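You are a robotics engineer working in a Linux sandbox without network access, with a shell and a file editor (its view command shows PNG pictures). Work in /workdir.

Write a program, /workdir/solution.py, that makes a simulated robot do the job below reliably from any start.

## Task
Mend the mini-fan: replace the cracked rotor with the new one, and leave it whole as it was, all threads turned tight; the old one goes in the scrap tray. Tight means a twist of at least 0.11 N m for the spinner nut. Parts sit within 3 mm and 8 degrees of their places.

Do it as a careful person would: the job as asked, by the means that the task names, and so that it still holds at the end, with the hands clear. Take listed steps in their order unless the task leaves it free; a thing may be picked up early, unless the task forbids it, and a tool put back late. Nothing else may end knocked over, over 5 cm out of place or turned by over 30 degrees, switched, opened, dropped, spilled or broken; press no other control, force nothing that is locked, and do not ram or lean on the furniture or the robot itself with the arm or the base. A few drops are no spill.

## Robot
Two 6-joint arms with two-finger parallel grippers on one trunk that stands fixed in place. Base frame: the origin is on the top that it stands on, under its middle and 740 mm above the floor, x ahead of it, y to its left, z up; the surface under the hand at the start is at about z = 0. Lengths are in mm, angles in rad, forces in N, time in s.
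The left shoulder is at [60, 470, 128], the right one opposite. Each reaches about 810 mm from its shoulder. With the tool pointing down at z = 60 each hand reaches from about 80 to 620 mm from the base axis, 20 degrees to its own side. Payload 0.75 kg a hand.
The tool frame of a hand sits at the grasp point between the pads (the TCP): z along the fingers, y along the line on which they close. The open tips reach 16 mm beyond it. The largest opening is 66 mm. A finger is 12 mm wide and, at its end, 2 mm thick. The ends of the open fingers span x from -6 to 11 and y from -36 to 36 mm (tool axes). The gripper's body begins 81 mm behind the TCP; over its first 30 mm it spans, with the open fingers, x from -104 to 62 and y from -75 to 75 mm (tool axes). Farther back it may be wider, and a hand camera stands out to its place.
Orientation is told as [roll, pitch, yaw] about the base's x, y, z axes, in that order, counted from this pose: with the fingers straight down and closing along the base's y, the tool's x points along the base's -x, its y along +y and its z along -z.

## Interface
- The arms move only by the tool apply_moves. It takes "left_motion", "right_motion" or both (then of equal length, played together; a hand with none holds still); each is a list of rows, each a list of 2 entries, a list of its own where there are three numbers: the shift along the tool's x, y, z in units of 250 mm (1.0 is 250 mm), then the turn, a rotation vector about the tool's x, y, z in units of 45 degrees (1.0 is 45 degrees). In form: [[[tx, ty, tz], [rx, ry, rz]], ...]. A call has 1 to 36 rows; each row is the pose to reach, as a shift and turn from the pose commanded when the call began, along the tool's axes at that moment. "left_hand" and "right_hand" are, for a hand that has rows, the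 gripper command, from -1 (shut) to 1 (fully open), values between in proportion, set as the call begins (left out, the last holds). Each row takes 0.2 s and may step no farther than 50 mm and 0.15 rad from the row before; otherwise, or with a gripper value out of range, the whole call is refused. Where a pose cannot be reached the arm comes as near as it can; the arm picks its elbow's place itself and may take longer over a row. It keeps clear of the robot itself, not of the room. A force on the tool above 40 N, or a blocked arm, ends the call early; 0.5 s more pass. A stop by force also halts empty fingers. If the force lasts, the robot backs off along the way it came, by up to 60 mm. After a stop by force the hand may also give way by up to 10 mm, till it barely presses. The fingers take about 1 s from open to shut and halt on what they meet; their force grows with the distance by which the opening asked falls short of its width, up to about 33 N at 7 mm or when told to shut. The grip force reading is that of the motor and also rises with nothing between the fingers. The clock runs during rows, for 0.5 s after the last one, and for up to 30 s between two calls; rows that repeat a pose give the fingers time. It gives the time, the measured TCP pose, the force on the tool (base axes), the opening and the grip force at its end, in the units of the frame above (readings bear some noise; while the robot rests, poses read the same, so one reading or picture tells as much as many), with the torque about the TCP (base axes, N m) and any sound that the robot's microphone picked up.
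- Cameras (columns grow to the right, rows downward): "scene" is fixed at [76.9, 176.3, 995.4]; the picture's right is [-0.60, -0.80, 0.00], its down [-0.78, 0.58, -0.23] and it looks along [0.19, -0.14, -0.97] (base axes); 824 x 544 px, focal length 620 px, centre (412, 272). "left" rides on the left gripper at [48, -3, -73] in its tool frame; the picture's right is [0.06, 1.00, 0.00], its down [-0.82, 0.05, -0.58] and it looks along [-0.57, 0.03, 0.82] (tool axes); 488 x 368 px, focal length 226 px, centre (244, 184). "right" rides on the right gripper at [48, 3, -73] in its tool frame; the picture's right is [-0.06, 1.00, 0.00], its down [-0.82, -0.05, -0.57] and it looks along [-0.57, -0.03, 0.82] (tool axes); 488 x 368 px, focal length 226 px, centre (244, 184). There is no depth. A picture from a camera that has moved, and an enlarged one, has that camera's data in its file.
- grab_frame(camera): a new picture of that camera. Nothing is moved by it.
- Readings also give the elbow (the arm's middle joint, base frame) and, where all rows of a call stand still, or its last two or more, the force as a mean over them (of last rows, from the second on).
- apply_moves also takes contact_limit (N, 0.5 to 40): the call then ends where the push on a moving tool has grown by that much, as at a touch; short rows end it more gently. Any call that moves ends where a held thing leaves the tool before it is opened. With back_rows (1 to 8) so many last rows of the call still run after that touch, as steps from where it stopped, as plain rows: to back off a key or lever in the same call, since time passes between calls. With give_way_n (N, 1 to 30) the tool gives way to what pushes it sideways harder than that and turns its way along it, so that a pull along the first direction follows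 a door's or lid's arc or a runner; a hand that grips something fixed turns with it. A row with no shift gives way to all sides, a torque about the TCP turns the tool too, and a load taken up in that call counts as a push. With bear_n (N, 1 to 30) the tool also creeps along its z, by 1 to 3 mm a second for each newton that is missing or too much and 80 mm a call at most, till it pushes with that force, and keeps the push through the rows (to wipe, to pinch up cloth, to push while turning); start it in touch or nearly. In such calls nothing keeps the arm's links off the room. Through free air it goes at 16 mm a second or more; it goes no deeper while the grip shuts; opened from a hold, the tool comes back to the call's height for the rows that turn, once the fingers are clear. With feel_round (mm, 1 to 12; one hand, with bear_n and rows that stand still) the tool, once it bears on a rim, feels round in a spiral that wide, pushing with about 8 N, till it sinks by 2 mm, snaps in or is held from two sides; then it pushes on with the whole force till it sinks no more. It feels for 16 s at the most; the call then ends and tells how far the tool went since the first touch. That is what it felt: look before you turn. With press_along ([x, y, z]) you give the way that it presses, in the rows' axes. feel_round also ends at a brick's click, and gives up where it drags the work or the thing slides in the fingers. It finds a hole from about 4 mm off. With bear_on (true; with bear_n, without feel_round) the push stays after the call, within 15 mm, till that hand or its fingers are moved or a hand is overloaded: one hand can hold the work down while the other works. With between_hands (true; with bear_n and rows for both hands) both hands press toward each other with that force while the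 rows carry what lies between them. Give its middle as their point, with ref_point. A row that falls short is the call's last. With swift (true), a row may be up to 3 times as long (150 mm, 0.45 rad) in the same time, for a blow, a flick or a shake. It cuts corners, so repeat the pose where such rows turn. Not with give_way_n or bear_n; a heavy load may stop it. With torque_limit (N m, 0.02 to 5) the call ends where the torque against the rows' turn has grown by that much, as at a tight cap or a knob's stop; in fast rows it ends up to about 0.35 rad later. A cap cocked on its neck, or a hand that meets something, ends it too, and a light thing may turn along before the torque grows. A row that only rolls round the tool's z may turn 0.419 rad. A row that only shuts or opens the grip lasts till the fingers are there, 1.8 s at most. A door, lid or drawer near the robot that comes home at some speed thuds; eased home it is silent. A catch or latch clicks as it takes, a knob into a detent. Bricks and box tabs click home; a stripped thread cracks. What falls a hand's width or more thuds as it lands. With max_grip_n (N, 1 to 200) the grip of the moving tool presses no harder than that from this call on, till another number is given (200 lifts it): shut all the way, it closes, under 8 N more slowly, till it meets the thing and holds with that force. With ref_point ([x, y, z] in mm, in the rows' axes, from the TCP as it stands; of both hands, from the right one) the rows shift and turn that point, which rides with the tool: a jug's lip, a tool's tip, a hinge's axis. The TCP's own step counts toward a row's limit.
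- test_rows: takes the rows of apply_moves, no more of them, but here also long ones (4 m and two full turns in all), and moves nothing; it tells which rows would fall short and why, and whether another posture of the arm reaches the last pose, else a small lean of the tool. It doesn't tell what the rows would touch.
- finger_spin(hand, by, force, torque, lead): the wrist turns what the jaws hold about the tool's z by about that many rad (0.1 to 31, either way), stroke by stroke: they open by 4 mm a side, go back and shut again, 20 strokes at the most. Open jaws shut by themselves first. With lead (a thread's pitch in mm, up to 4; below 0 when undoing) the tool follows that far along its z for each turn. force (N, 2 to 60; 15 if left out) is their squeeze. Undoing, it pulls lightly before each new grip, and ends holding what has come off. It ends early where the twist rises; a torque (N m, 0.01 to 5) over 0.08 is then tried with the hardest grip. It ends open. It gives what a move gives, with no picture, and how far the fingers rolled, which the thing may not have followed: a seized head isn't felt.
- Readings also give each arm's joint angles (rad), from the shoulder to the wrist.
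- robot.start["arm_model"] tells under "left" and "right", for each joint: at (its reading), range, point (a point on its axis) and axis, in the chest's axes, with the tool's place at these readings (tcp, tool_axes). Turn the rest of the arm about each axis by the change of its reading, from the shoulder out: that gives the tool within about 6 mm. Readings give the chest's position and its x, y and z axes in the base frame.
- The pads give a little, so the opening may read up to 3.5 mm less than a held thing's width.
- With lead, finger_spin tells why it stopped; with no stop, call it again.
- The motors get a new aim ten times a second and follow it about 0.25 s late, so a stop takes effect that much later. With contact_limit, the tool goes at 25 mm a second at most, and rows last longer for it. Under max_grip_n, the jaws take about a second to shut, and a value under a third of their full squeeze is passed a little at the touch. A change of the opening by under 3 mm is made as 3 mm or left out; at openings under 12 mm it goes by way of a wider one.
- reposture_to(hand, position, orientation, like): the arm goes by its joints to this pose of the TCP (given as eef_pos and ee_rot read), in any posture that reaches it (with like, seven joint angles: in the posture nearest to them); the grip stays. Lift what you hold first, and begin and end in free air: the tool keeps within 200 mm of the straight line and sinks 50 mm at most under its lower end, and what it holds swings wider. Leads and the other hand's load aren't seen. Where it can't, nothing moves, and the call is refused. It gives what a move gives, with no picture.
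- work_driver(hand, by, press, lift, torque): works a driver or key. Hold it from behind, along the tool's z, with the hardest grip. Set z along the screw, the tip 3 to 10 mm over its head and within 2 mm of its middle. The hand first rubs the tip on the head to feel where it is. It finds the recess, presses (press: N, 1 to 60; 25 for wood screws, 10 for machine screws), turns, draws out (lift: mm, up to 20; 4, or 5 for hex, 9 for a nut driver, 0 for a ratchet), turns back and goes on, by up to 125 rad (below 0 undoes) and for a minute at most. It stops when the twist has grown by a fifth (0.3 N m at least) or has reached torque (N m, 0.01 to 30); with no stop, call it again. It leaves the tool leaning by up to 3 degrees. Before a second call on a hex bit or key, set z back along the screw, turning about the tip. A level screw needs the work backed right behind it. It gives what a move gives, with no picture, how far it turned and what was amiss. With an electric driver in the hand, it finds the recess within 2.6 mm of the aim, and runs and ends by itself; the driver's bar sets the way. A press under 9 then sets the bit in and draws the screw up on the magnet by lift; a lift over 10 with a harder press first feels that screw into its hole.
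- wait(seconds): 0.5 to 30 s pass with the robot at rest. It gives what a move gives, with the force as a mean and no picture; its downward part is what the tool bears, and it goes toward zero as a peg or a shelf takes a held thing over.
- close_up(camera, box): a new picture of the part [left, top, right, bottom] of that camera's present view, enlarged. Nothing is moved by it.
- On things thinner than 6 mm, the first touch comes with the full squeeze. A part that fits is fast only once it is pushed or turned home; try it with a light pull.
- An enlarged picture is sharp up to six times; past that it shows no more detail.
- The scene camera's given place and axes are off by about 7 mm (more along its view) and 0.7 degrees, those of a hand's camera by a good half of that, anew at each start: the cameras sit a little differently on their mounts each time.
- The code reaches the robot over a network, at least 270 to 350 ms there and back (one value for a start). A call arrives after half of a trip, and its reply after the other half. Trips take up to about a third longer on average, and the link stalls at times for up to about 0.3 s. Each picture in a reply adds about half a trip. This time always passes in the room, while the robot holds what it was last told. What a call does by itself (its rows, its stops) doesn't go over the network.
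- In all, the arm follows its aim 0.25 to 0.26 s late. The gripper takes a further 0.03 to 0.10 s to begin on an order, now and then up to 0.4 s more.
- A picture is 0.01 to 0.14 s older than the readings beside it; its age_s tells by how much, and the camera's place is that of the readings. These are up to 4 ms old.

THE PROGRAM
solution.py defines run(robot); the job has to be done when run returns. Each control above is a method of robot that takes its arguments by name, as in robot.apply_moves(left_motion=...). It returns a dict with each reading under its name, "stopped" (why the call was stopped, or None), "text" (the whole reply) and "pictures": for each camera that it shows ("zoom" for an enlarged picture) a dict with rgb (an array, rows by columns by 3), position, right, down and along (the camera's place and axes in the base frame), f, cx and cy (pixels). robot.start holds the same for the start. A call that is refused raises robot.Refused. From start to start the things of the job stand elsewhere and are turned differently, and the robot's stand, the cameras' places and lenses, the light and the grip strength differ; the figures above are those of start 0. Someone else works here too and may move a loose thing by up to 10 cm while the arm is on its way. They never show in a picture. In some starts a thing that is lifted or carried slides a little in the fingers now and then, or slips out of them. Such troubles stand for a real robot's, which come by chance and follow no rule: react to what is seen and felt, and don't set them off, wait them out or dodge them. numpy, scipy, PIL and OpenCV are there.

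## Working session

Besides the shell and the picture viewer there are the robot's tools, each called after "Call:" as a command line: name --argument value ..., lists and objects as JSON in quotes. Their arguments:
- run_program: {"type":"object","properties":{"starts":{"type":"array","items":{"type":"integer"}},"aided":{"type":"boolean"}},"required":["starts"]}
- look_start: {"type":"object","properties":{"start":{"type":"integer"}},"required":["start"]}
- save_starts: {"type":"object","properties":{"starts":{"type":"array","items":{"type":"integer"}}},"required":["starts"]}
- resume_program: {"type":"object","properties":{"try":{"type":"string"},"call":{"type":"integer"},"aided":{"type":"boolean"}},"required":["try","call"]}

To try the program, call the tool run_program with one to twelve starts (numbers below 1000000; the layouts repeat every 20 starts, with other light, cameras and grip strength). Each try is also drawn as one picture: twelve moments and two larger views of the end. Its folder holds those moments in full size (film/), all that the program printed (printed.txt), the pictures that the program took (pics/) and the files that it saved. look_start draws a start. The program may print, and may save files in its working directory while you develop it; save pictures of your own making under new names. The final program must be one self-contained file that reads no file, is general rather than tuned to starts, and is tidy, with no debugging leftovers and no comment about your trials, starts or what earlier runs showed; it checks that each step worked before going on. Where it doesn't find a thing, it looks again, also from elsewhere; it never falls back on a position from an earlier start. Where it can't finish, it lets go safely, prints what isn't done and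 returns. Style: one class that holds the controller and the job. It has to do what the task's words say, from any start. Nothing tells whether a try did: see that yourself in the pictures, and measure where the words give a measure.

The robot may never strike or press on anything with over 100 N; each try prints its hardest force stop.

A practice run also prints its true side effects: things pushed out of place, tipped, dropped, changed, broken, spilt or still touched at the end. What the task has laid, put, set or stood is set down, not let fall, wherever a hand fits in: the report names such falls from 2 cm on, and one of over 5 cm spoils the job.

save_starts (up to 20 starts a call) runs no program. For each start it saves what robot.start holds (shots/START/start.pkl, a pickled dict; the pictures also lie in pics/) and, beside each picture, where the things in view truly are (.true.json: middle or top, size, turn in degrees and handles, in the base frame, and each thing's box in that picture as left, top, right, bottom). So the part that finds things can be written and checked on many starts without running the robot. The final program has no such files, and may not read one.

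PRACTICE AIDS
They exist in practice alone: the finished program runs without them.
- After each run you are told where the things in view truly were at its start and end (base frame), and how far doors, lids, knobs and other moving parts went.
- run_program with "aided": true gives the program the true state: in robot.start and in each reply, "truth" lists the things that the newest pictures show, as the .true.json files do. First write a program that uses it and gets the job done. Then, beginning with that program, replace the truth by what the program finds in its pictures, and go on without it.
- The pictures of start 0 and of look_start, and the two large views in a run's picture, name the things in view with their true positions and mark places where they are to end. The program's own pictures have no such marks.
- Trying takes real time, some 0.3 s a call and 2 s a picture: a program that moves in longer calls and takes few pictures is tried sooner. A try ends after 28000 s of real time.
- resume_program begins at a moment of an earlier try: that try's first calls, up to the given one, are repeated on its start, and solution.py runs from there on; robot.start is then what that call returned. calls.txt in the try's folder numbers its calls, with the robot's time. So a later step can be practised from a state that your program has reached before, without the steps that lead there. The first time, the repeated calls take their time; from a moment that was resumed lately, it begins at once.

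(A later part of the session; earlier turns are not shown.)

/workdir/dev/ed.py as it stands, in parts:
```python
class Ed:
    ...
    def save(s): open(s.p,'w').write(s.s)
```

Call:
run_program --starts '[160,261,362,463,564,665,766,867,968,1069,1170,1271]' --aided false

```text
start 160: the program ran to its end; ended at 622 s after 330 calls; force stops 0; side effects: none; picture: runs/038_start160/film.png
truly, at the start (base frame, mm): new rotor middle [308.0, 278.0, 20.0], turned 173.0 degrees; brass collar middle [355.0, 90.0, 92.0], turned -90.0 degrees; spinner nut middle [355.0, 90.0, 104.0], turned -90.0 degrees; fan guard middle [355.0, 90.0, 110.0], turned -90.0 degrees; cracked rotor middle [358.0, 90.0, 76.0], turned -90.0 degrees; scrap tray top [355.0, -175.0, 12.0], turned -90.0 degrees; scrap tray middle [355.0, -175.0, 22.0], turned -90.0 degrees; mini-fan middle [355.0, 90.0, 57.0], turned -90.0 degrees; brown project board middle [355.0, 80.0, 11.0], turned -90.0 degrees; leaflet middle [615.0, 80.0, 133.0], turned -90.0 degrees; teal t-shirt middle [358.0, 673.0, 44.0], its own corners (two of the hem, then the upper outer ends) [[350.0, 767.0, 4.0], [377.0, 663.0, 2.0], [229.0, 754.0, 12.0], [417.0, 742.0, 1.0]], the middle of its top edge [326.0, 563.0, 4.0], 12% lying open
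truly, at the end (base frame, mm): new rotor middle [352.0, 87.0, 76.0], turned 173.0 degrees; fan guard middle [353.0, 91.0, 110.0], turned -89.0 degrees; cracked rotor middle [343.0, -170.0, 24.0], turned -87.0 degrees; scrap tray top [355.0, -174.0, 12.0], turned -90.0 degrees; scrap tray middle [355.0, -174.0, 22.0], turned -90.0 degrees; mini-fan middle [353.0, 91.0, 57.0], turned -90.0 degrees; brown project board middle [355.0, 81.0, 11.0], turned -90.0 degrees
The fan is mended, and the cracked rotor lies in the scrap tray.

start 261: the program ran to its end; ended at 701 s after 361 calls; force stops 0; side effects: none; picture: runs/038_start261/film.png
truly, at the start (base frame, mm): new rotor middle [382.0, 305.0, 20.0], turned 161.0 degrees; brass collar middle [355.0, 40.0, 92.0], turned -90.0 degrees; spinner nut middle [355.0, 40.0, 104.0], turned -90.0 degrees; fan guard middle [355.0, 40.0, 110.0], turned -90.0 degrees; cracked rotor middle [358.0, 40.0, 76.0], turned -90.0 degrees; scrap tray top [355.0, -225.0, 12.0], turned -90.0 degrees; mini-fan middle [355.0, 40.0, 57.0], turned -90.0 degrees; scrap tray middle [355.0, -225.0, 22.0], turned -90.0 degrees; brown project board middle [355.0, 30.0, 11.0], turned -90.0 degrees; leaflet middle [615.0, 30.0, 133.0], turned -90.0 degrees; teal t-shirt middle [358.0, 623.0, 44.0], its own corners (two of the hem, then the upper outer ends) [[350.0, 717.0, 4.0], [377.0, 613.0, 2.0], [229.0, 704.0, 12.0], [417.0, 692.0, 1.0]], the middle of its top edge [326.0, 513.0, 4.0], 12% lying open
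truly, at the end (base frame, mm): new rotor middle [349.0, 34.0, 76.0], turned -180.0 degrees; fan guard middle [350.0, 37.0, 110.0], turned -89.0 degrees; cracked rotor middle [355.0, -215.0, 24.0], turned -83.0 degrees; scrap tray top [355.0, -224.0, 12.0], turned -90.0 degrees; scrap tray middle [355.0, -224.0, 22.0], turned -90.0 degrees; mini-fan middle [350.0, 37.0, 57.0], turned -86.0 degrees; brown project board middle [355.0, 31.0, 11.0], turned -90.0 degrees; teal t-shirt middle [358.0, 623.0, 44.0], its own corners (two of the hem, then the upper outer ends) [[350.0, 717.0, 4.0], [377.0, 613.0, 2.0], [229.0, 704.0, 12.0], [417.0, 692.0, 1.0]], the middle of its top edge [326.0, 513.0, 4.0], 12% lying open
The fan is mended, and the cracked rotor lies in the scrap tray.

start 362: the program ran to its end; ended at 649 s after 345 calls; force stops 0; side effects: none; picture: runs/038_start362/film.png
truly, at the start (base frame, mm): new rotor middle [309.0, 248.0, 20.0], turned 34.0 degrees; brass collar middle [355.0, 40.0, 92.0], turned -90.0 degrees; spinner nut middle [355.0, 40.0, 104.0], turned -90.0 degrees; fan guard middle [355.0, 40.0, 110.0], turned -90.0 degrees; cracked rotor middle [358.0, 40.0, 76.0], turned -90.0 degrees; scrap tray top [355.0, -225.0, 12.0], turned -90.0 degrees; mini-fan middle [355.0, 40.0, 57.0], turned -90.0 degrees; scrap tray middle [355.0, -225.0, 22.0], turned -90.0 degrees; brown project board middle [355.0, 30.0, 11.0], turned -90.0 degrees; leaflet middle [619.0, 17.0, 133.0], turned -90.0 degrees; teal t-shirt middle [357.0, 623.0, 44.0], its own corners (two of the hem, then the upper outer ends) [[349.0, 717.0, 4.0], [376.0, 613.0, 2.0], [229.0, 704.0, 12.0], [417.0, 692.0, 1.0]], the middle of its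 top edge [326.0, 513.0, 4.0], 12% lying open
truly, at the end (base frame, mm): new rotor middle [355.0, 43.0, 76.0], turned 35.0 degrees; fan guard middle [356.0, 41.0, 110.0], turned -91.0 degrees; cracked rotor middle [359.0, -232.0, 24.0], turned -92.0 degrees; scrap tray top [356.0, -224.0, 12.0], turned -90.0 degrees; scrap tray middle [356.0, -224.0, 22.0], turned -90.0 degrees; mini-fan middle [356.0, 41.0, 57.0], turned -93.0 degrees; brown project board middle [356.0, 31.0, 11.0], turned -90.0 degrees; teal t-shirt middle [357.0, 623.0, 44.0], its own corners (two of the hem, then the upper outer ends) [[349.0, 717.0, 4.0], [376.0, 613.0, 2.0], [229.0, 704.0, 12.0], [417.0, 692.0, 1.0]], the middle of its top edge [326.0, 513.0, 4.0], 12% lying open
The fan is mended, and the cracked rotor lies in the scrap tray.

start 463: the program ran to its end; ended at 614 s after 333 calls; force stops 0; side effects: none; picture: runs/038_start463/film.png
truly, at the start (base frame, mm): new rotor middle [399.0, 274.0, 20.0], turned 93.0 degrees; brass collar middle [355.0, 40.0, 92.0], turned -90.0 degrees; spinner nut middle [355.0, 40.0, 104.0], turned -90.0 degrees; fan guard middle [355.0, 40.0, 110.0], turned -90.0 degrees; cracked rotor middle [358.0, 40.0, 76.0], turned -90.0 degrees; scrap tray top [355.0, -225.0, 12.0], turned -90.0 degrees; mini-fan middle [355.0, 40.0, 57.0], turned -90.0 degrees; brown project board middle [355.0, 30.0, 11.0], turned -90.0 degrees; scrap tray middle [355.0, -225.0, 22.0], turned -90.0 degrees; leaflet middle [615.0, 30.0, 133.0], turned -90.0 degrees
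truly, at the end (base frame, mm): new rotor middle [349.0, 38.0, 76.0], turned 92.0 degrees; fan guard middle [352.0, 38.0, 110.0], turned -89.0 degrees; cracked rotor middle [357.0, -219.0, 24.0], turned -68.0 degrees; scrap tray top [356.0, -224.0, 12.0], turned -90.0 degrees; scrap tray middle [356.0, -224.0, 22.0], turned -90.0 degrees; mini-fan middle [352.0, 38.0, 57.0], turned -86.0 degrees; brown project board middle [356.0, 31.0, 11.0], turned -90.0 degrees; teal t-shirt middle [358.0, 623.0, 44.0], its own corners (two of the hem, then the upper outer ends) [[350.0, 717.0, 4.0], [377.0, 613.0, 2.0], [229.0, 704.0, 12.0], [417.0, 692.0, 1.0]], the middle of its top edge [326.0, 513.0, 4.0], 12% lying open
The fan is mended, and the cracked rotor lies in the scrap tray.

start 564: the program ran to its end; ended at 664 s after 343 calls; force stops 0; side effects: none; picture: runs/038_start564/film.png
truly, at the start (base frame, mm): new rotor middle [400.0, 211.0, 20.0], turned -84.0 degrees; brass collar middle [355.0, -10.0, 92.0], turned -90.0 degrees; spinner nut middle [355.0, -10.0, 104.0], turned -90.0 degrees; fan guard middle [355.0, -10.0, 110.0], turned -90.0 degrees; cracked rotor middle [358.0, -10.0, 76.0], turned -90.0 degrees; scrap tray top [355.0, -275.0, 12.0], turned -90.0 degrees; mini-fan middle [355.0, -10.0, 57.0], turned -90.0 degrees; scrap tray middle [355.0, -275.0, 22.0], turned -90.0 degrees; brown project board middle [355.0, -20.0, 11.0], turned -90.0 degrees; leaflet middle [615.0, -20.0, 133.0], turned -90.0 degrees
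truly, at the end (base frame, mm): new rotor middle [355.0, -6.0, 76.0], turned -85.0 degrees; brass collar middle [351.0, -6.0, 92.0], turned -94.0 degrees; spinner nut middle [352.0, -6.0, 104.0], turned -131.0 degrees; fan guard middle [352.0, -6.0, 110.0], turned -92.0 degrees; cracked rotor middle [357.0, -277.0, 24.0], turned -92.0 degrees; scrap tray top [355.0, -277.0, 12.0], turned -90.0 degrees; scrap tray middle [355.0, -277.0, 22.0], turned -90.0 degrees; teal t-shirt middle [358.0, 573.0, 44.0], its own corners (two of the hem, then the upper outer ends) [[350.0, 667.0, 4.0], [377.0, 563.0, 2.0], [229.0, 654.0, 12.0], [417.0, 642.0, 1.0]], the middle of its top edge [326.0, 463.0, 4.0], 12% lying open; mini-fan middle [352.0, -6.0, 57.0], turned -95.0 degrees; brown project board middle [355.0, -22.0, 11.0], turned -90.0 degrees
The fan is mended, and the cracked rotor lies in the scrap tray.

start 665: the program ran to its end; ended at 627 s after 338 calls; force stops 0; side effects: none; picture: runs/038_start665/film.png
truly, at the start (base frame, mm): new rotor middle [274.0, 268.0, 20.0], turned 120.0 degrees; brass collar middle [305.0, 40.0, 92.0], turned -90.0 degrees; spinner nut middle [305.0, 40.0, 104.0], turned -90.0 degrees; fan guard middle [305.0, 40.0, 110.0], turned -90.0 degrees; cracked rotor middle [308.0, 40.0, 76.0], turned -90.0 degrees; scrap tray top [305.0, -225.0, 12.0], turned -90.0 degrees; scrap tray middle [305.0, -225.0, 22.0], turned -90.0 degrees; mini-fan middle [305.0, 40.0, 57.0], turned -90.0 degrees; brown project board middle [305.0, 30.0, 11.0], turned -90.0 degrees; leaflet middle [568.0, 16.0, 133.0], turned -90.0 degrees; teal t-shirt middle [307.0, 623.0, 44.0], its own corners (two of the hem, then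 the upper outer ends) [[299.0, 717.0, 4.0], [326.0, 613.0, 2.0], [179.0, 704.0, 12.0], [367.0, 692.0, 1.0]], the middle of its top edge [276.0, 513.0, 4.0], 12% lying open
truly, at the end (base frame, mm): new rotor middle [303.0, 36.0, 76.0], turned 118.0 degrees; fan guard middle [306.0, 37.0, 110.0], turned -89.0 degrees; cracked rotor middle [314.0, -225.0, 24.0], turned -108.0 degrees; scrap tray top [306.0, -223.0, 12.0], turned -90.0 degrees; scrap tray middle [306.0, -223.0, 22.0], turned -90.0 degrees; mini-fan middle [306.0, 37.0, 57.0], turned -92.0 degrees; brown project board middle [306.0, 32.0, 11.0], turned -90.0 degrees; teal t-shirt middle [307.0, 623.0, 44.0], its own corners (two of the hem, then the upper outer ends) [[299.0, 717.0, 4.0], [326.0, 613.0, 2.0], [179.0, 704.0, 12.0], [367.0, 692.0, 1.0]], the middle of its top edge [276.0, 513.0, 4.0], 12% lying open
The fan is mended, and the cracked rotor lies in the scrap tray.

start 766: the program ran to its end; ended at 628 s after 347 calls; force stops 0; side effects: none; picture: runs/038_start766/film.png
truly, at the start (base frame, mm): new rotor middle [335.0, 219.0, 20.0], turned -135.0 degrees; brass collar middle [305.0, -10.0, 92.0], turned -90.0 degrees; spinner nut middle [305.0, -10.0, 104.0], turned -90.0 degrees; fan guard middle [305.0, -10.0, 110.0], turned -90.0 degrees; cracked rotor middle [308.0, -10.0, 76.0], turned -90.0 degrees; scrap tray top [305.0, -275.0, 12.0], turned -90.0 degrees; mini-fan middle [305.0, -10.0, 57.0], turned -90.0 degrees; brown project board middle [305.0, -20.0, 11.0], turned -90.0 degrees; leaflet middle [564.0, -11.0, 133.0], turned -90.0 degrees; scrap tray middle [305.0, -275.0, 22.0], turned -90.0 degrees
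truly, at the end (base frame, mm): new rotor middle [305.0, -9.0, 76.0], turned -155.0 degrees; brass collar middle [304.0, -6.0, 92.0], turned -78.0 degrees; spinner nut middle [304.0, -6.0, 104.0], turned 172.0 degrees; fan guard middle [304.0, -6.0, 110.0], turned -95.0 degrees; cracked rotor middle [308.0, -272.0, 24.0], turned -84.0 degrees; scrap tray top [305.0, -276.0, 12.0], turned -90.0 degrees; scrap tray middle [305.0, -276.0, 22.0], turned -90.0 degrees; mini-fan middle [304.0, -6.0, 57.0], turned -92.0 degrees; brown project board middle [305.0, -21.0, 11.0], turned -90.0 degrees; teal t-shirt middle [308.0, 573.0, 44.0], its own corners (two of the hem, then the upper outer ends) [[300.0, 667.0, 4.0], [327.0, 563.0, 2.0], [179.0, 654.0, 12.0], [367.0, 642.0, 1.0]], the middle of its top edge [276.0, 463.0, 4.0], 12% lying open
The fan is mended, and the cracked rotor lies in the scrap tray.

start 867: the program ran to its end; ended at 660 s after 345 calls; force stops 0; side effects: none; picture: runs/038_start867/film.png
truly, at the start (base frame, mm): new rotor middle [320.0, 324.0, 20.0], turned 103.0 degrees; brass collar middle [355.0, 140.0, 92.0], turned -90.0 degrees; spinner nut middle [355.0, 140.0, 104.0], turned -90.0 degrees; fan guard middle [355.0, 140.0, 110.0], turned -90.0 degrees; cracked rotor middle [358.0, 140.0, 76.0], turned -90.0 degrees; scrap tray top [355.0, -125.0, 12.0], turned -90.0 degrees; scrap tray middle [355.0, -125.0, 22.0], turned -90.0 degrees; mini-fan middle [355.0, 140.0, 57.0], turned -90.0 degrees; brown project board middle [355.0, 130.0, 11.0], turned -90.0 degrees; leaflet middle [615.0, 130.0, 133.0], turned -90.0 degrees
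truly, at the end (base frame, mm): new rotor middle [352.0, 138.0, 76.0], turned 107.0 degrees; fan guard middle [355.0, 139.0, 110.0], turned -93.0 degrees; cracked rotor middle [352.0, -121.0, 24.0], turned -91.0 degrees; scrap tray top [356.0, -123.0, 12.0], turned -90.0 degrees; mini-fan middle [355.0, 139.0, 57.0], turned -89.0 degrees; scrap tray middle [356.0, -123.0, 22.0], turned -90.0 degrees; brown project board middle [355.0, 132.0, 11.0], turned -90.0 degrees
remove_collar: the collar left the fingers
The fan is mended, and the cracked rotor lies in the scrap tray.

start 968: the program ran to its end; ended at 641 s after 338 calls; force stops 0; side effects: none; picture: runs/038_start968/film.png
truly, at the start (base frame, mm): new rotor middle [358.0, 265.0, 20.0], turned -53.0 degrees; brass collar middle [355.0, 40.0, 92.0], turned -90.0 degrees; spinner nut middle [355.0, 40.0, 104.0], turned -90.0 degrees; fan guard middle [355.0, 40.0, 110.0], turned -90.0 degrees; cracked rotor middle [358.0, 40.0, 76.0], turned -90.0 degrees; scrap tray top [355.0, -225.0, 12.0], turned -90.0 degrees; mini-fan middle [355.0, 40.0, 57.0], turned -90.0 degrees; scrap tray middle [355.0, -225.0, 22.0], turned -90.0 degrees; brown project board middle [355.0, 30.0, 11.0], turned -90.0 degrees; leaflet middle [615.0, 30.0, 133.0], turned -90.0 degrees; teal t-shirt middle [357.0, 623.0, 44.0], its own corners (two of the hem, then the upper outer ends) [[349.0, 717.0, 4.0], [376.0, 613.0, 2.0], [229.0, 704.0, 12.0], [417.0, 692.0, 1.0]], the middle of its top edge [326.0, 513.0, 4.0], 12% lying open
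truly, at the end (base frame, mm): new rotor middle [355.0, 41.0, 76.0], turned -53.0 degrees; brass collar middle [353.0, 39.0, 92.0], turned -100.0 degrees; spinner nut middle [352.0, 39.0, 104.0], turned 115.0 degrees; fan guard middle [352.0, 39.0, 110.0], turned -90.0 degrees; cracked rotor middle [353.0, -226.0, 24.0], turned -94.0 degrees; scrap tray top [356.0, -224.0, 12.0], turned -90.0 degrees; scrap tray middle [356.0, -224.0, 22.0], turned -90.0 degrees; mini-fan middle [352.0, 39.0, 57.0], turned -89.0 degrees; brown project board middle [356.0, 31.0, 11.0], turned -90.0 degrees; teal t-shirt middle [357.0, 623.0, 44.0], its own corners (two of the hem, then the upper outer ends) [[349.0, 717.0, 4.0], [376.0, 613.0, 2.0], [229.0, 704.0, 12.0], [417.0, 692.0, 1.0]], the middle of its top edge [326.0, 513.0, 4.0], 12% lying open
The fan is mended, and the cracked rotor lies in the scrap tray.

start 1069: the program ran to its end; ended at 668 s after 369 calls; force stops 0; side effects: none; picture: runs/038_start1069/film.png
truly, at the start (base frame, mm): new rotor middle [334.0, 249.0, 20.0], turned -46.0 degrees; brass collar middle [305.0, -10.0, 92.0], turned -90.0 degrees; spinner nut middle [305.0, -10.0, 104.0], turned -90.0 degrees; fan guard middle [305.0, -10.0, 110.0], turned -90.0 degrees; cracked rotor middle [308.0, -10.0, 76.0], turned -90.0 degrees; scrap tray top [305.0, -275.0, 12.0], turned -90.0 degrees; mini-fan middle [305.0, -10.0, 57.0], turned -90.0 degrees; scrap tray middle [305.0, -275.0, 22.0], turned -90.0 degrees; brown project board middle [305.0, -20.0, 11.0], turned -90.0 degrees; leaflet middle [567.0, -37.0, 133.0], turned -89.0 degrees
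truly, at the end (base frame, mm): new rotor middle [302.0, -7.0, 76.0], turned -46.0 degrees; brass collar middle [299.0, -9.0, 92.0], turned -147.0 degrees; spinner nut middle [299.0, -9.0, 104.0], turned 166.0 degrees; fan guard middle [299.0, -9.0, 110.0], turned -90.0 degrees; cracked rotor middle [308.0, -275.0, 24.0], turned -90.0 degrees; scrap tray top [306.0, -277.0, 12.0], turned -90.0 degrees; scrap tray middle [306.0, -277.0, 22.0], turned -90.0 degrees; mini-fan middle [299.0, -9.0, 57.0], turned -93.0 degrees; teal t-shirt middle [308.0, 573.0, 44.0], its own corners (two of the hem, then the upper outer ends) [[300.0, 667.0, 4.0], [327.0, 563.0, 2.0], [179.0, 654.0, 12.0], [367.0, 642.0, 1.0]], the middle of its top edge [276.0, 463.0, 4.0], 12% lying open; brown project board middle [306.0, -22.0, 11.0], turned -90.0 degrees
The fan is mended, and the cracked rotor lies in the scrap tray.

start 1170: the program ran to its end; ended at 678 s after 344 calls; force stops 0; side effects: none; picture: runs/038_start1170/film.png
truly, at the start (base frame, mm): new rotor middle [308.0, 263.0, 20.0], turned 147.0 degrees; brass collar middle [355.0, 40.0, 92.0], turned -90.0 degrees; spinner nut middle [355.0, 40.0, 104.0], turned -90.0 degrees; fan guard middle [355.0, 40.0, 110.0], turned -90.0 degrees; cracked rotor middle [358.0, 40.0, 76.0], turned -90.0 degrees; scrap tray top [355.0, -225.0, 12.0], turned -90.0 degrees; mini-fan middle [355.0, 40.0, 57.0], turned -90.0 degrees; scrap tray middle [355.0, -225.0, 22.0], turned -90.0 degrees; brown project board middle [355.0, 30.0, 11.0], turned -90.0 degrees; leaflet middle [616.0, 29.0, 133.0], turned -89.0 degrees; teal t-shirt middle [357.0, 623.0, 44.0], its own corners (two of the hem,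 then the upper outer ends) [[349.0, 717.0, 4.0], [376.0, 613.0, 2.0], [229.0, 704.0, 12.0], [417.0, 692.0, 1.0]], the middle of its top edge [326.0, 513.0, 4.0], 12% lying open
truly, at the end (base frame, mm): new rotor middle [354.0, 37.0, 76.0], turned 144.0 degrees; fan guard middle [356.0, 39.0, 110.0], turned -87.0 degrees; cracked rotor middle [363.0, -224.0, 24.0], turned -100.0 degrees; scrap tray top [356.0, -223.0, 12.0], turned -90.0 degrees; scrap tray middle [356.0, -223.0, 22.0], turned -90.0 degrees; mini-fan middle [356.0, 39.0, 57.0], turned -91.0 degrees; brown project board middle [356.0, 31.0, 11.0], turned -90.0 degrees; teal t-shirt middle [357.0, 623.0, 44.0], its own corners (two of the hem, then the upper outer ends) [[349.0, 717.0, 4.0], [376.0, 613.0, 2.0], [229.0, 704.0, 12.0], [417.0, 692.0, 1.0]], the middle of its top edge [326.0, 513.0, 4.0], 12% lying open
The fan is mended, and the cracked rotor lies in the scrap tray.

start 1271: the program ran to its end; ended at 697 s after 360 calls; force stops 0; side effects: none; picture: runs/038_start1271/film.png
truly, at the start (base frame, mm): new rotor middle [331.0, 186.0, 20.0], turned 23.0 degrees; brass collar middle [355.0, -10.0, 92.0], turned -90.0 degrees; spinner nut middle [355.0, -10.0, 104.0], turned -90.0 degrees; fan guard middle [355.0, -10.0, 110.0], turned -90.0 degrees; cracked rotor middle [358.0, -10.0, 76.0], turned -90.0 degrees; scrap tray top [355.0, -275.0, 12.0], turned -90.0 degrees; scrap tray middle [355.0, -275.0, 22.0], turned -90.0 degrees; mini-fan middle [355.0, -10.0, 57.0], turned -90.0 degrees; brown project board middle [355.0, -20.0, 11.0], turned -90.0 degrees; leaflet middle [622.0, 2.0, 133.0], turned -90.0 degrees
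truly, at the end (base frame, mm): new rotor middle [350.0, -8.0, 76.0], turned 22.0 degrees; brass collar middle [351.0, -12.0, 92.0], turned -113.0 degrees; spinner nut middle [351.0, -12.0, 104.0], turned -144.0 degrees; fan guard middle [351.0, -12.0, 110.0], turned -93.0 degrees; cracked rotor middle [358.0, -278.0, 24.0], turned -94.0 degrees; scrap tray top [356.0, -276.0, 12.0], turned -90.0 degrees; scrap tray middle [356.0, -276.0, 22.0], turned -90.0 degrees; mini-fan middle [351.0, -12.0, 57.0], turned -93.0 degrees; teal t-shirt middle [358.0, 573.0, 44.0], its own corners (two of the hem, then the upper outer ends) [[350.0, 667.0, 4.0], [377.0, 563.0, 2.0], [229.0, 654.0, 12.0], [417.0, 642.0, 1.0]], the middle of its top edge [326.0, 463.0, 4.0], 12% lying open; brown project board middle [356.0, -21.0, 11.0], turned -90.0 degrees
The fan is mended, and the cracked rotor lies in the scrap tray.
```

View /workdir/runs/038_start867/film.png

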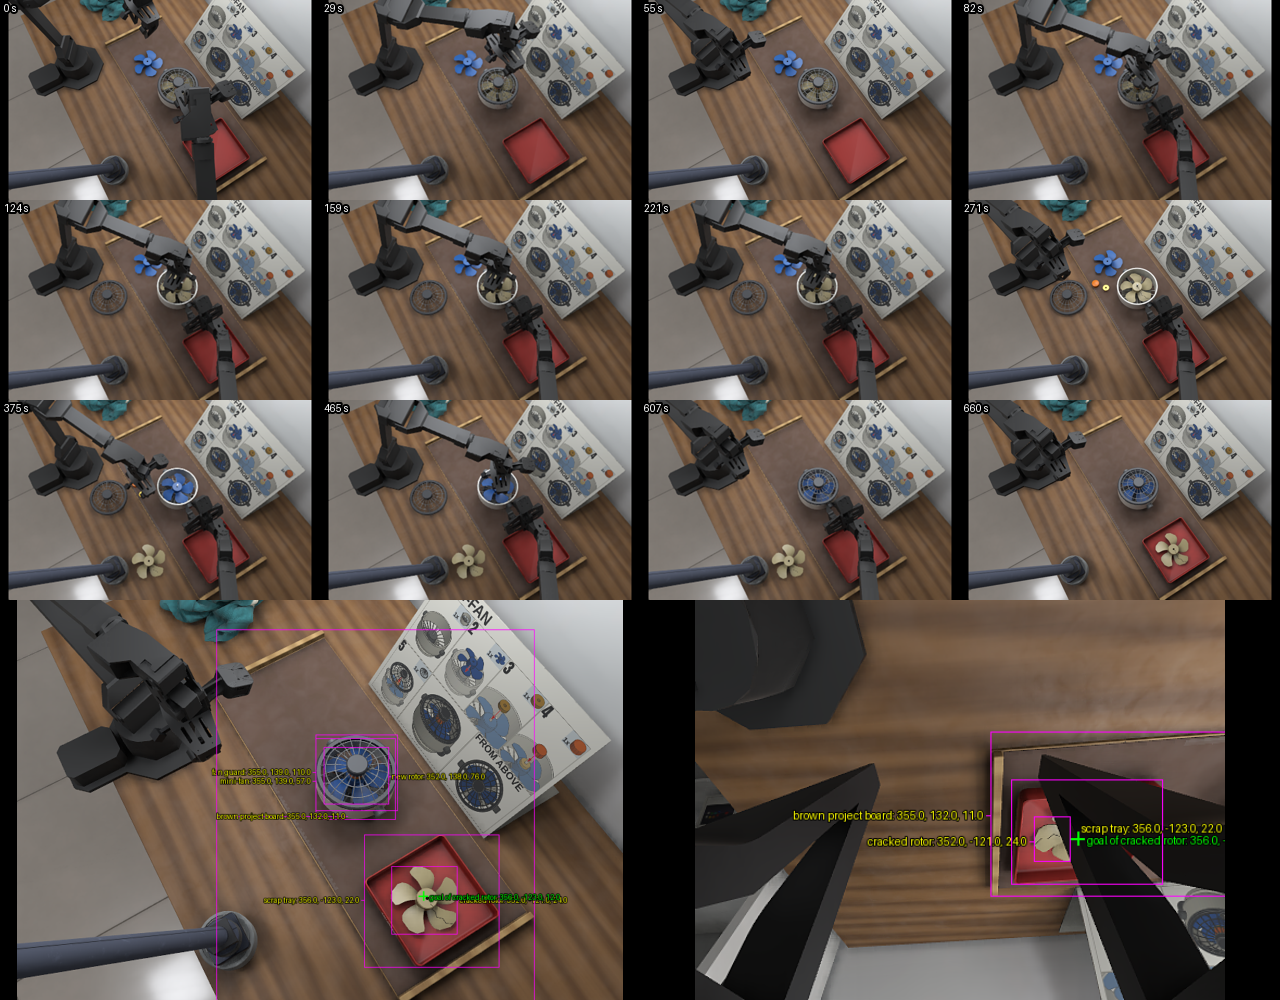

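```bash
cd /workdir; ls runs/038_start867 runs/038_start867/film; cat runs/038_start867/printed.txt; tail -60 runs/038_start867/calls.txt | cut -c1-220
```

```text
runs/038_start867:
calls.txt
film
film.png
pics
printed.txt
solution.py

runs/038_start867/film:
00_0s.png
01_29s.png
02_55s.png
03_82s.png
04_124s.png
05_159s.png
06_221s.png
07_271s.png
08_375s.png
09_465s.png
10_607s.png
11_660s.png
remove_collar: the collar left the fingers
The fan is mended, and the cracked rotor lies in the scrap tray.
286 553.0 s apply_moves
287 554.0 s apply_moves
288 555.5 s apply_moves
289 557.1 s apply_moves
290 559.0 s apply_moves
291 559.3 s grab_frame
292 559.9 s close_up
293 563.8 s apply_moves
294 565.5 s apply_moves
295 565.8 s grab_frame
296 567.8 s apply_moves
297 568.1 s grab_frame
298 570.2 s apply_moves
299 572.2 s apply_moves
300 574.0 s apply_moves
301 576.1 s apply_moves
302 580.0 s apply_moves
303 581.4 s apply_moves
304 581.7 s grab_frame
305 583.8 s apply_moves
306 585.8 s apply_moves
307 587.1 s apply_moves
308 588.8 s apply_moves
309 589.1 s grab_frame
310 590.8 s apply_moves
311 592.6 s apply_moves
312 594.7 s apply_moves
313 596.7 s apply_moves
314 599.2 s apply_moves
315 600.6 s apply_moves
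316 602.3 s apply_moves
317 602.6 s grab_frame
318 606.5 s apply_moves
319 608.0 s apply_moves
320 609.8 s apply_moves
321 612.1 s apply_moves
322 618.8 s apply_moves
323 622.5 s apply_moves
324 622.8 s grab_frame
325 626.3 s apply_moves
326 626.6 s grab_frame
327 628.6 s apply_moves
328 628.9 s close_up
329 631.2 s apply_moves
330 632.7 s apply_moves
331 634.1 s apply_moves
332 636.1 s apply_moves
333 638.0 s apply_moves
334 639.4 s apply_moves
335 642.9 s apply_moves
336 644.4 s apply_moves
337 644.7 s close_up
338 646.8 s apply_moves
339 649.7 s apply_moves
340 651.0 s apply_moves
341 652.6 s apply_moves
342 654.6 s apply_moves
343 655.0 s grab_frame
344 656.6 s apply_moves
345 660.3 s apply_moves
```

```bash
cd /workdir && ls runs/038_start867/pics | tail -40 | tr '\n' ' '; echo; cat > dev/nutsheet.py <<'EOF'
import sys,glob,os
import numpy as np, cv2
from PIL import Image, ImageDraw
runs=sorted(glob.glob(f'/workdir/runs/{sys.argv[1]}_start*'))
tiles=[]
for r in runs:
    pics=sorted(glob.glob(r+'/pics/*zoom*.png'))
    best=None
    for p in pics[::-1]:
        im=np.array(Image.open(p).convert('RGB'))
        hsv=cv2.cvtColor(im.astype(np.float32)/255,cv2.COLOR_RGB2HSV)
        o=((np.abs(hsv[...,0]-23)<14)&(hsv[...,1]>0.6)).mean()
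        b=((np.abs(hsv[...,0]-217)<25)&(hsv[...,1]>0.3)).mean()
        if o>0.08 and b>0.05:
            best=p;break
    im=Image.open(best).convert('RGB').resize((320,240))
    ImageDraw.Draw(im).text((4,4),os.path.basename(r)+' '+os.path.basename(best),fill='yellow')
    tiles.append(im)
W=4;H=(len(tiles)+3)//4
s=Image.new('RGB',(320*W,240*H))
for i,t in enumerate(tiles): s.paste(t,(320*(i%W),240*(i//W)))
s.save('/tmp/v.png')
EOF
python3 dev/nutsheet.py 038
```

```text
266_zoom.json 266_zoom.png 267_left.json 267_left.png 275_left.json 275_left.png 276_zoom.json 276_zoom.png 287_left.json 287_left.png 288_zoom.json 288_zoom.png 314_left.json 314_left.png 315_zoom.json 315_zoom.png 335_left.json 335_left.png 336_zoom.json 336_zoom.png 339_left.json 339_left.png 341_left.json 341_left.png 349_left.json 349_left.png 354_left.json 354_left.png 362_left.json 362_left.png 370_right.json 370_right.png 372_right.json 372_right.png 374_zoom.json 374_zoom.png 384_zoom.json 384_zoom.png 390_right.json 390_right.png 
```

View /tmp/v.png

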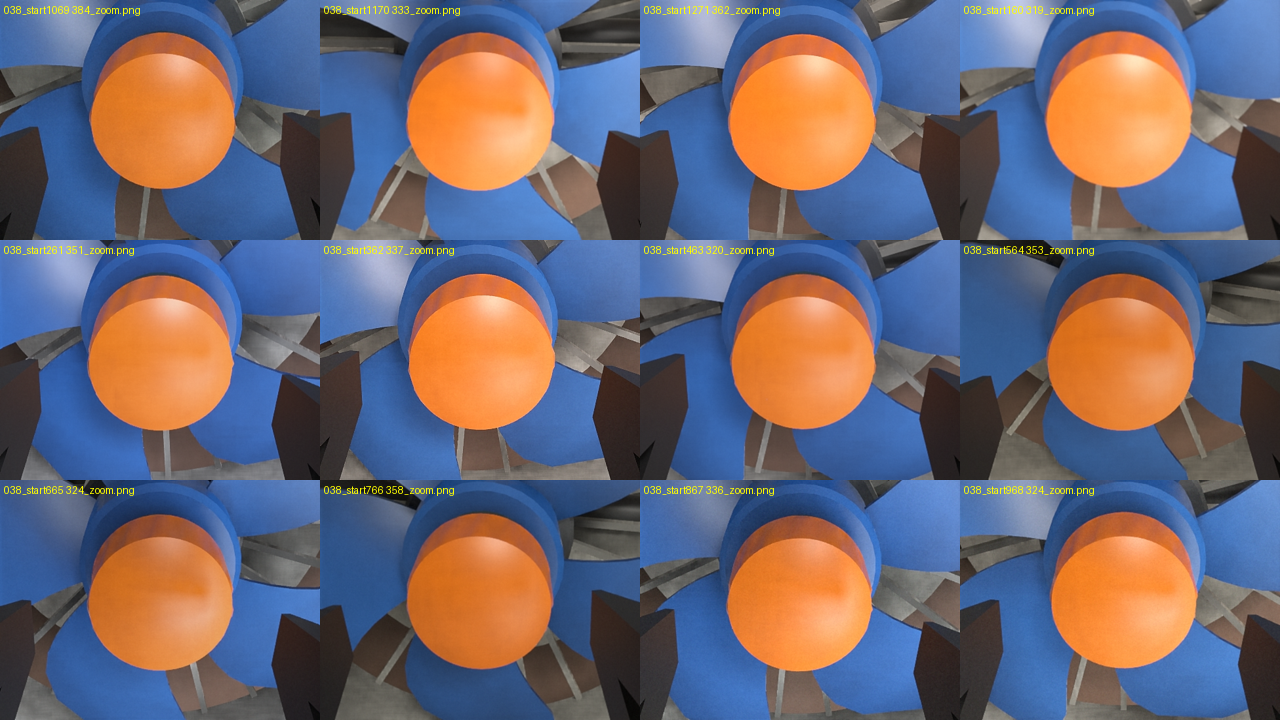

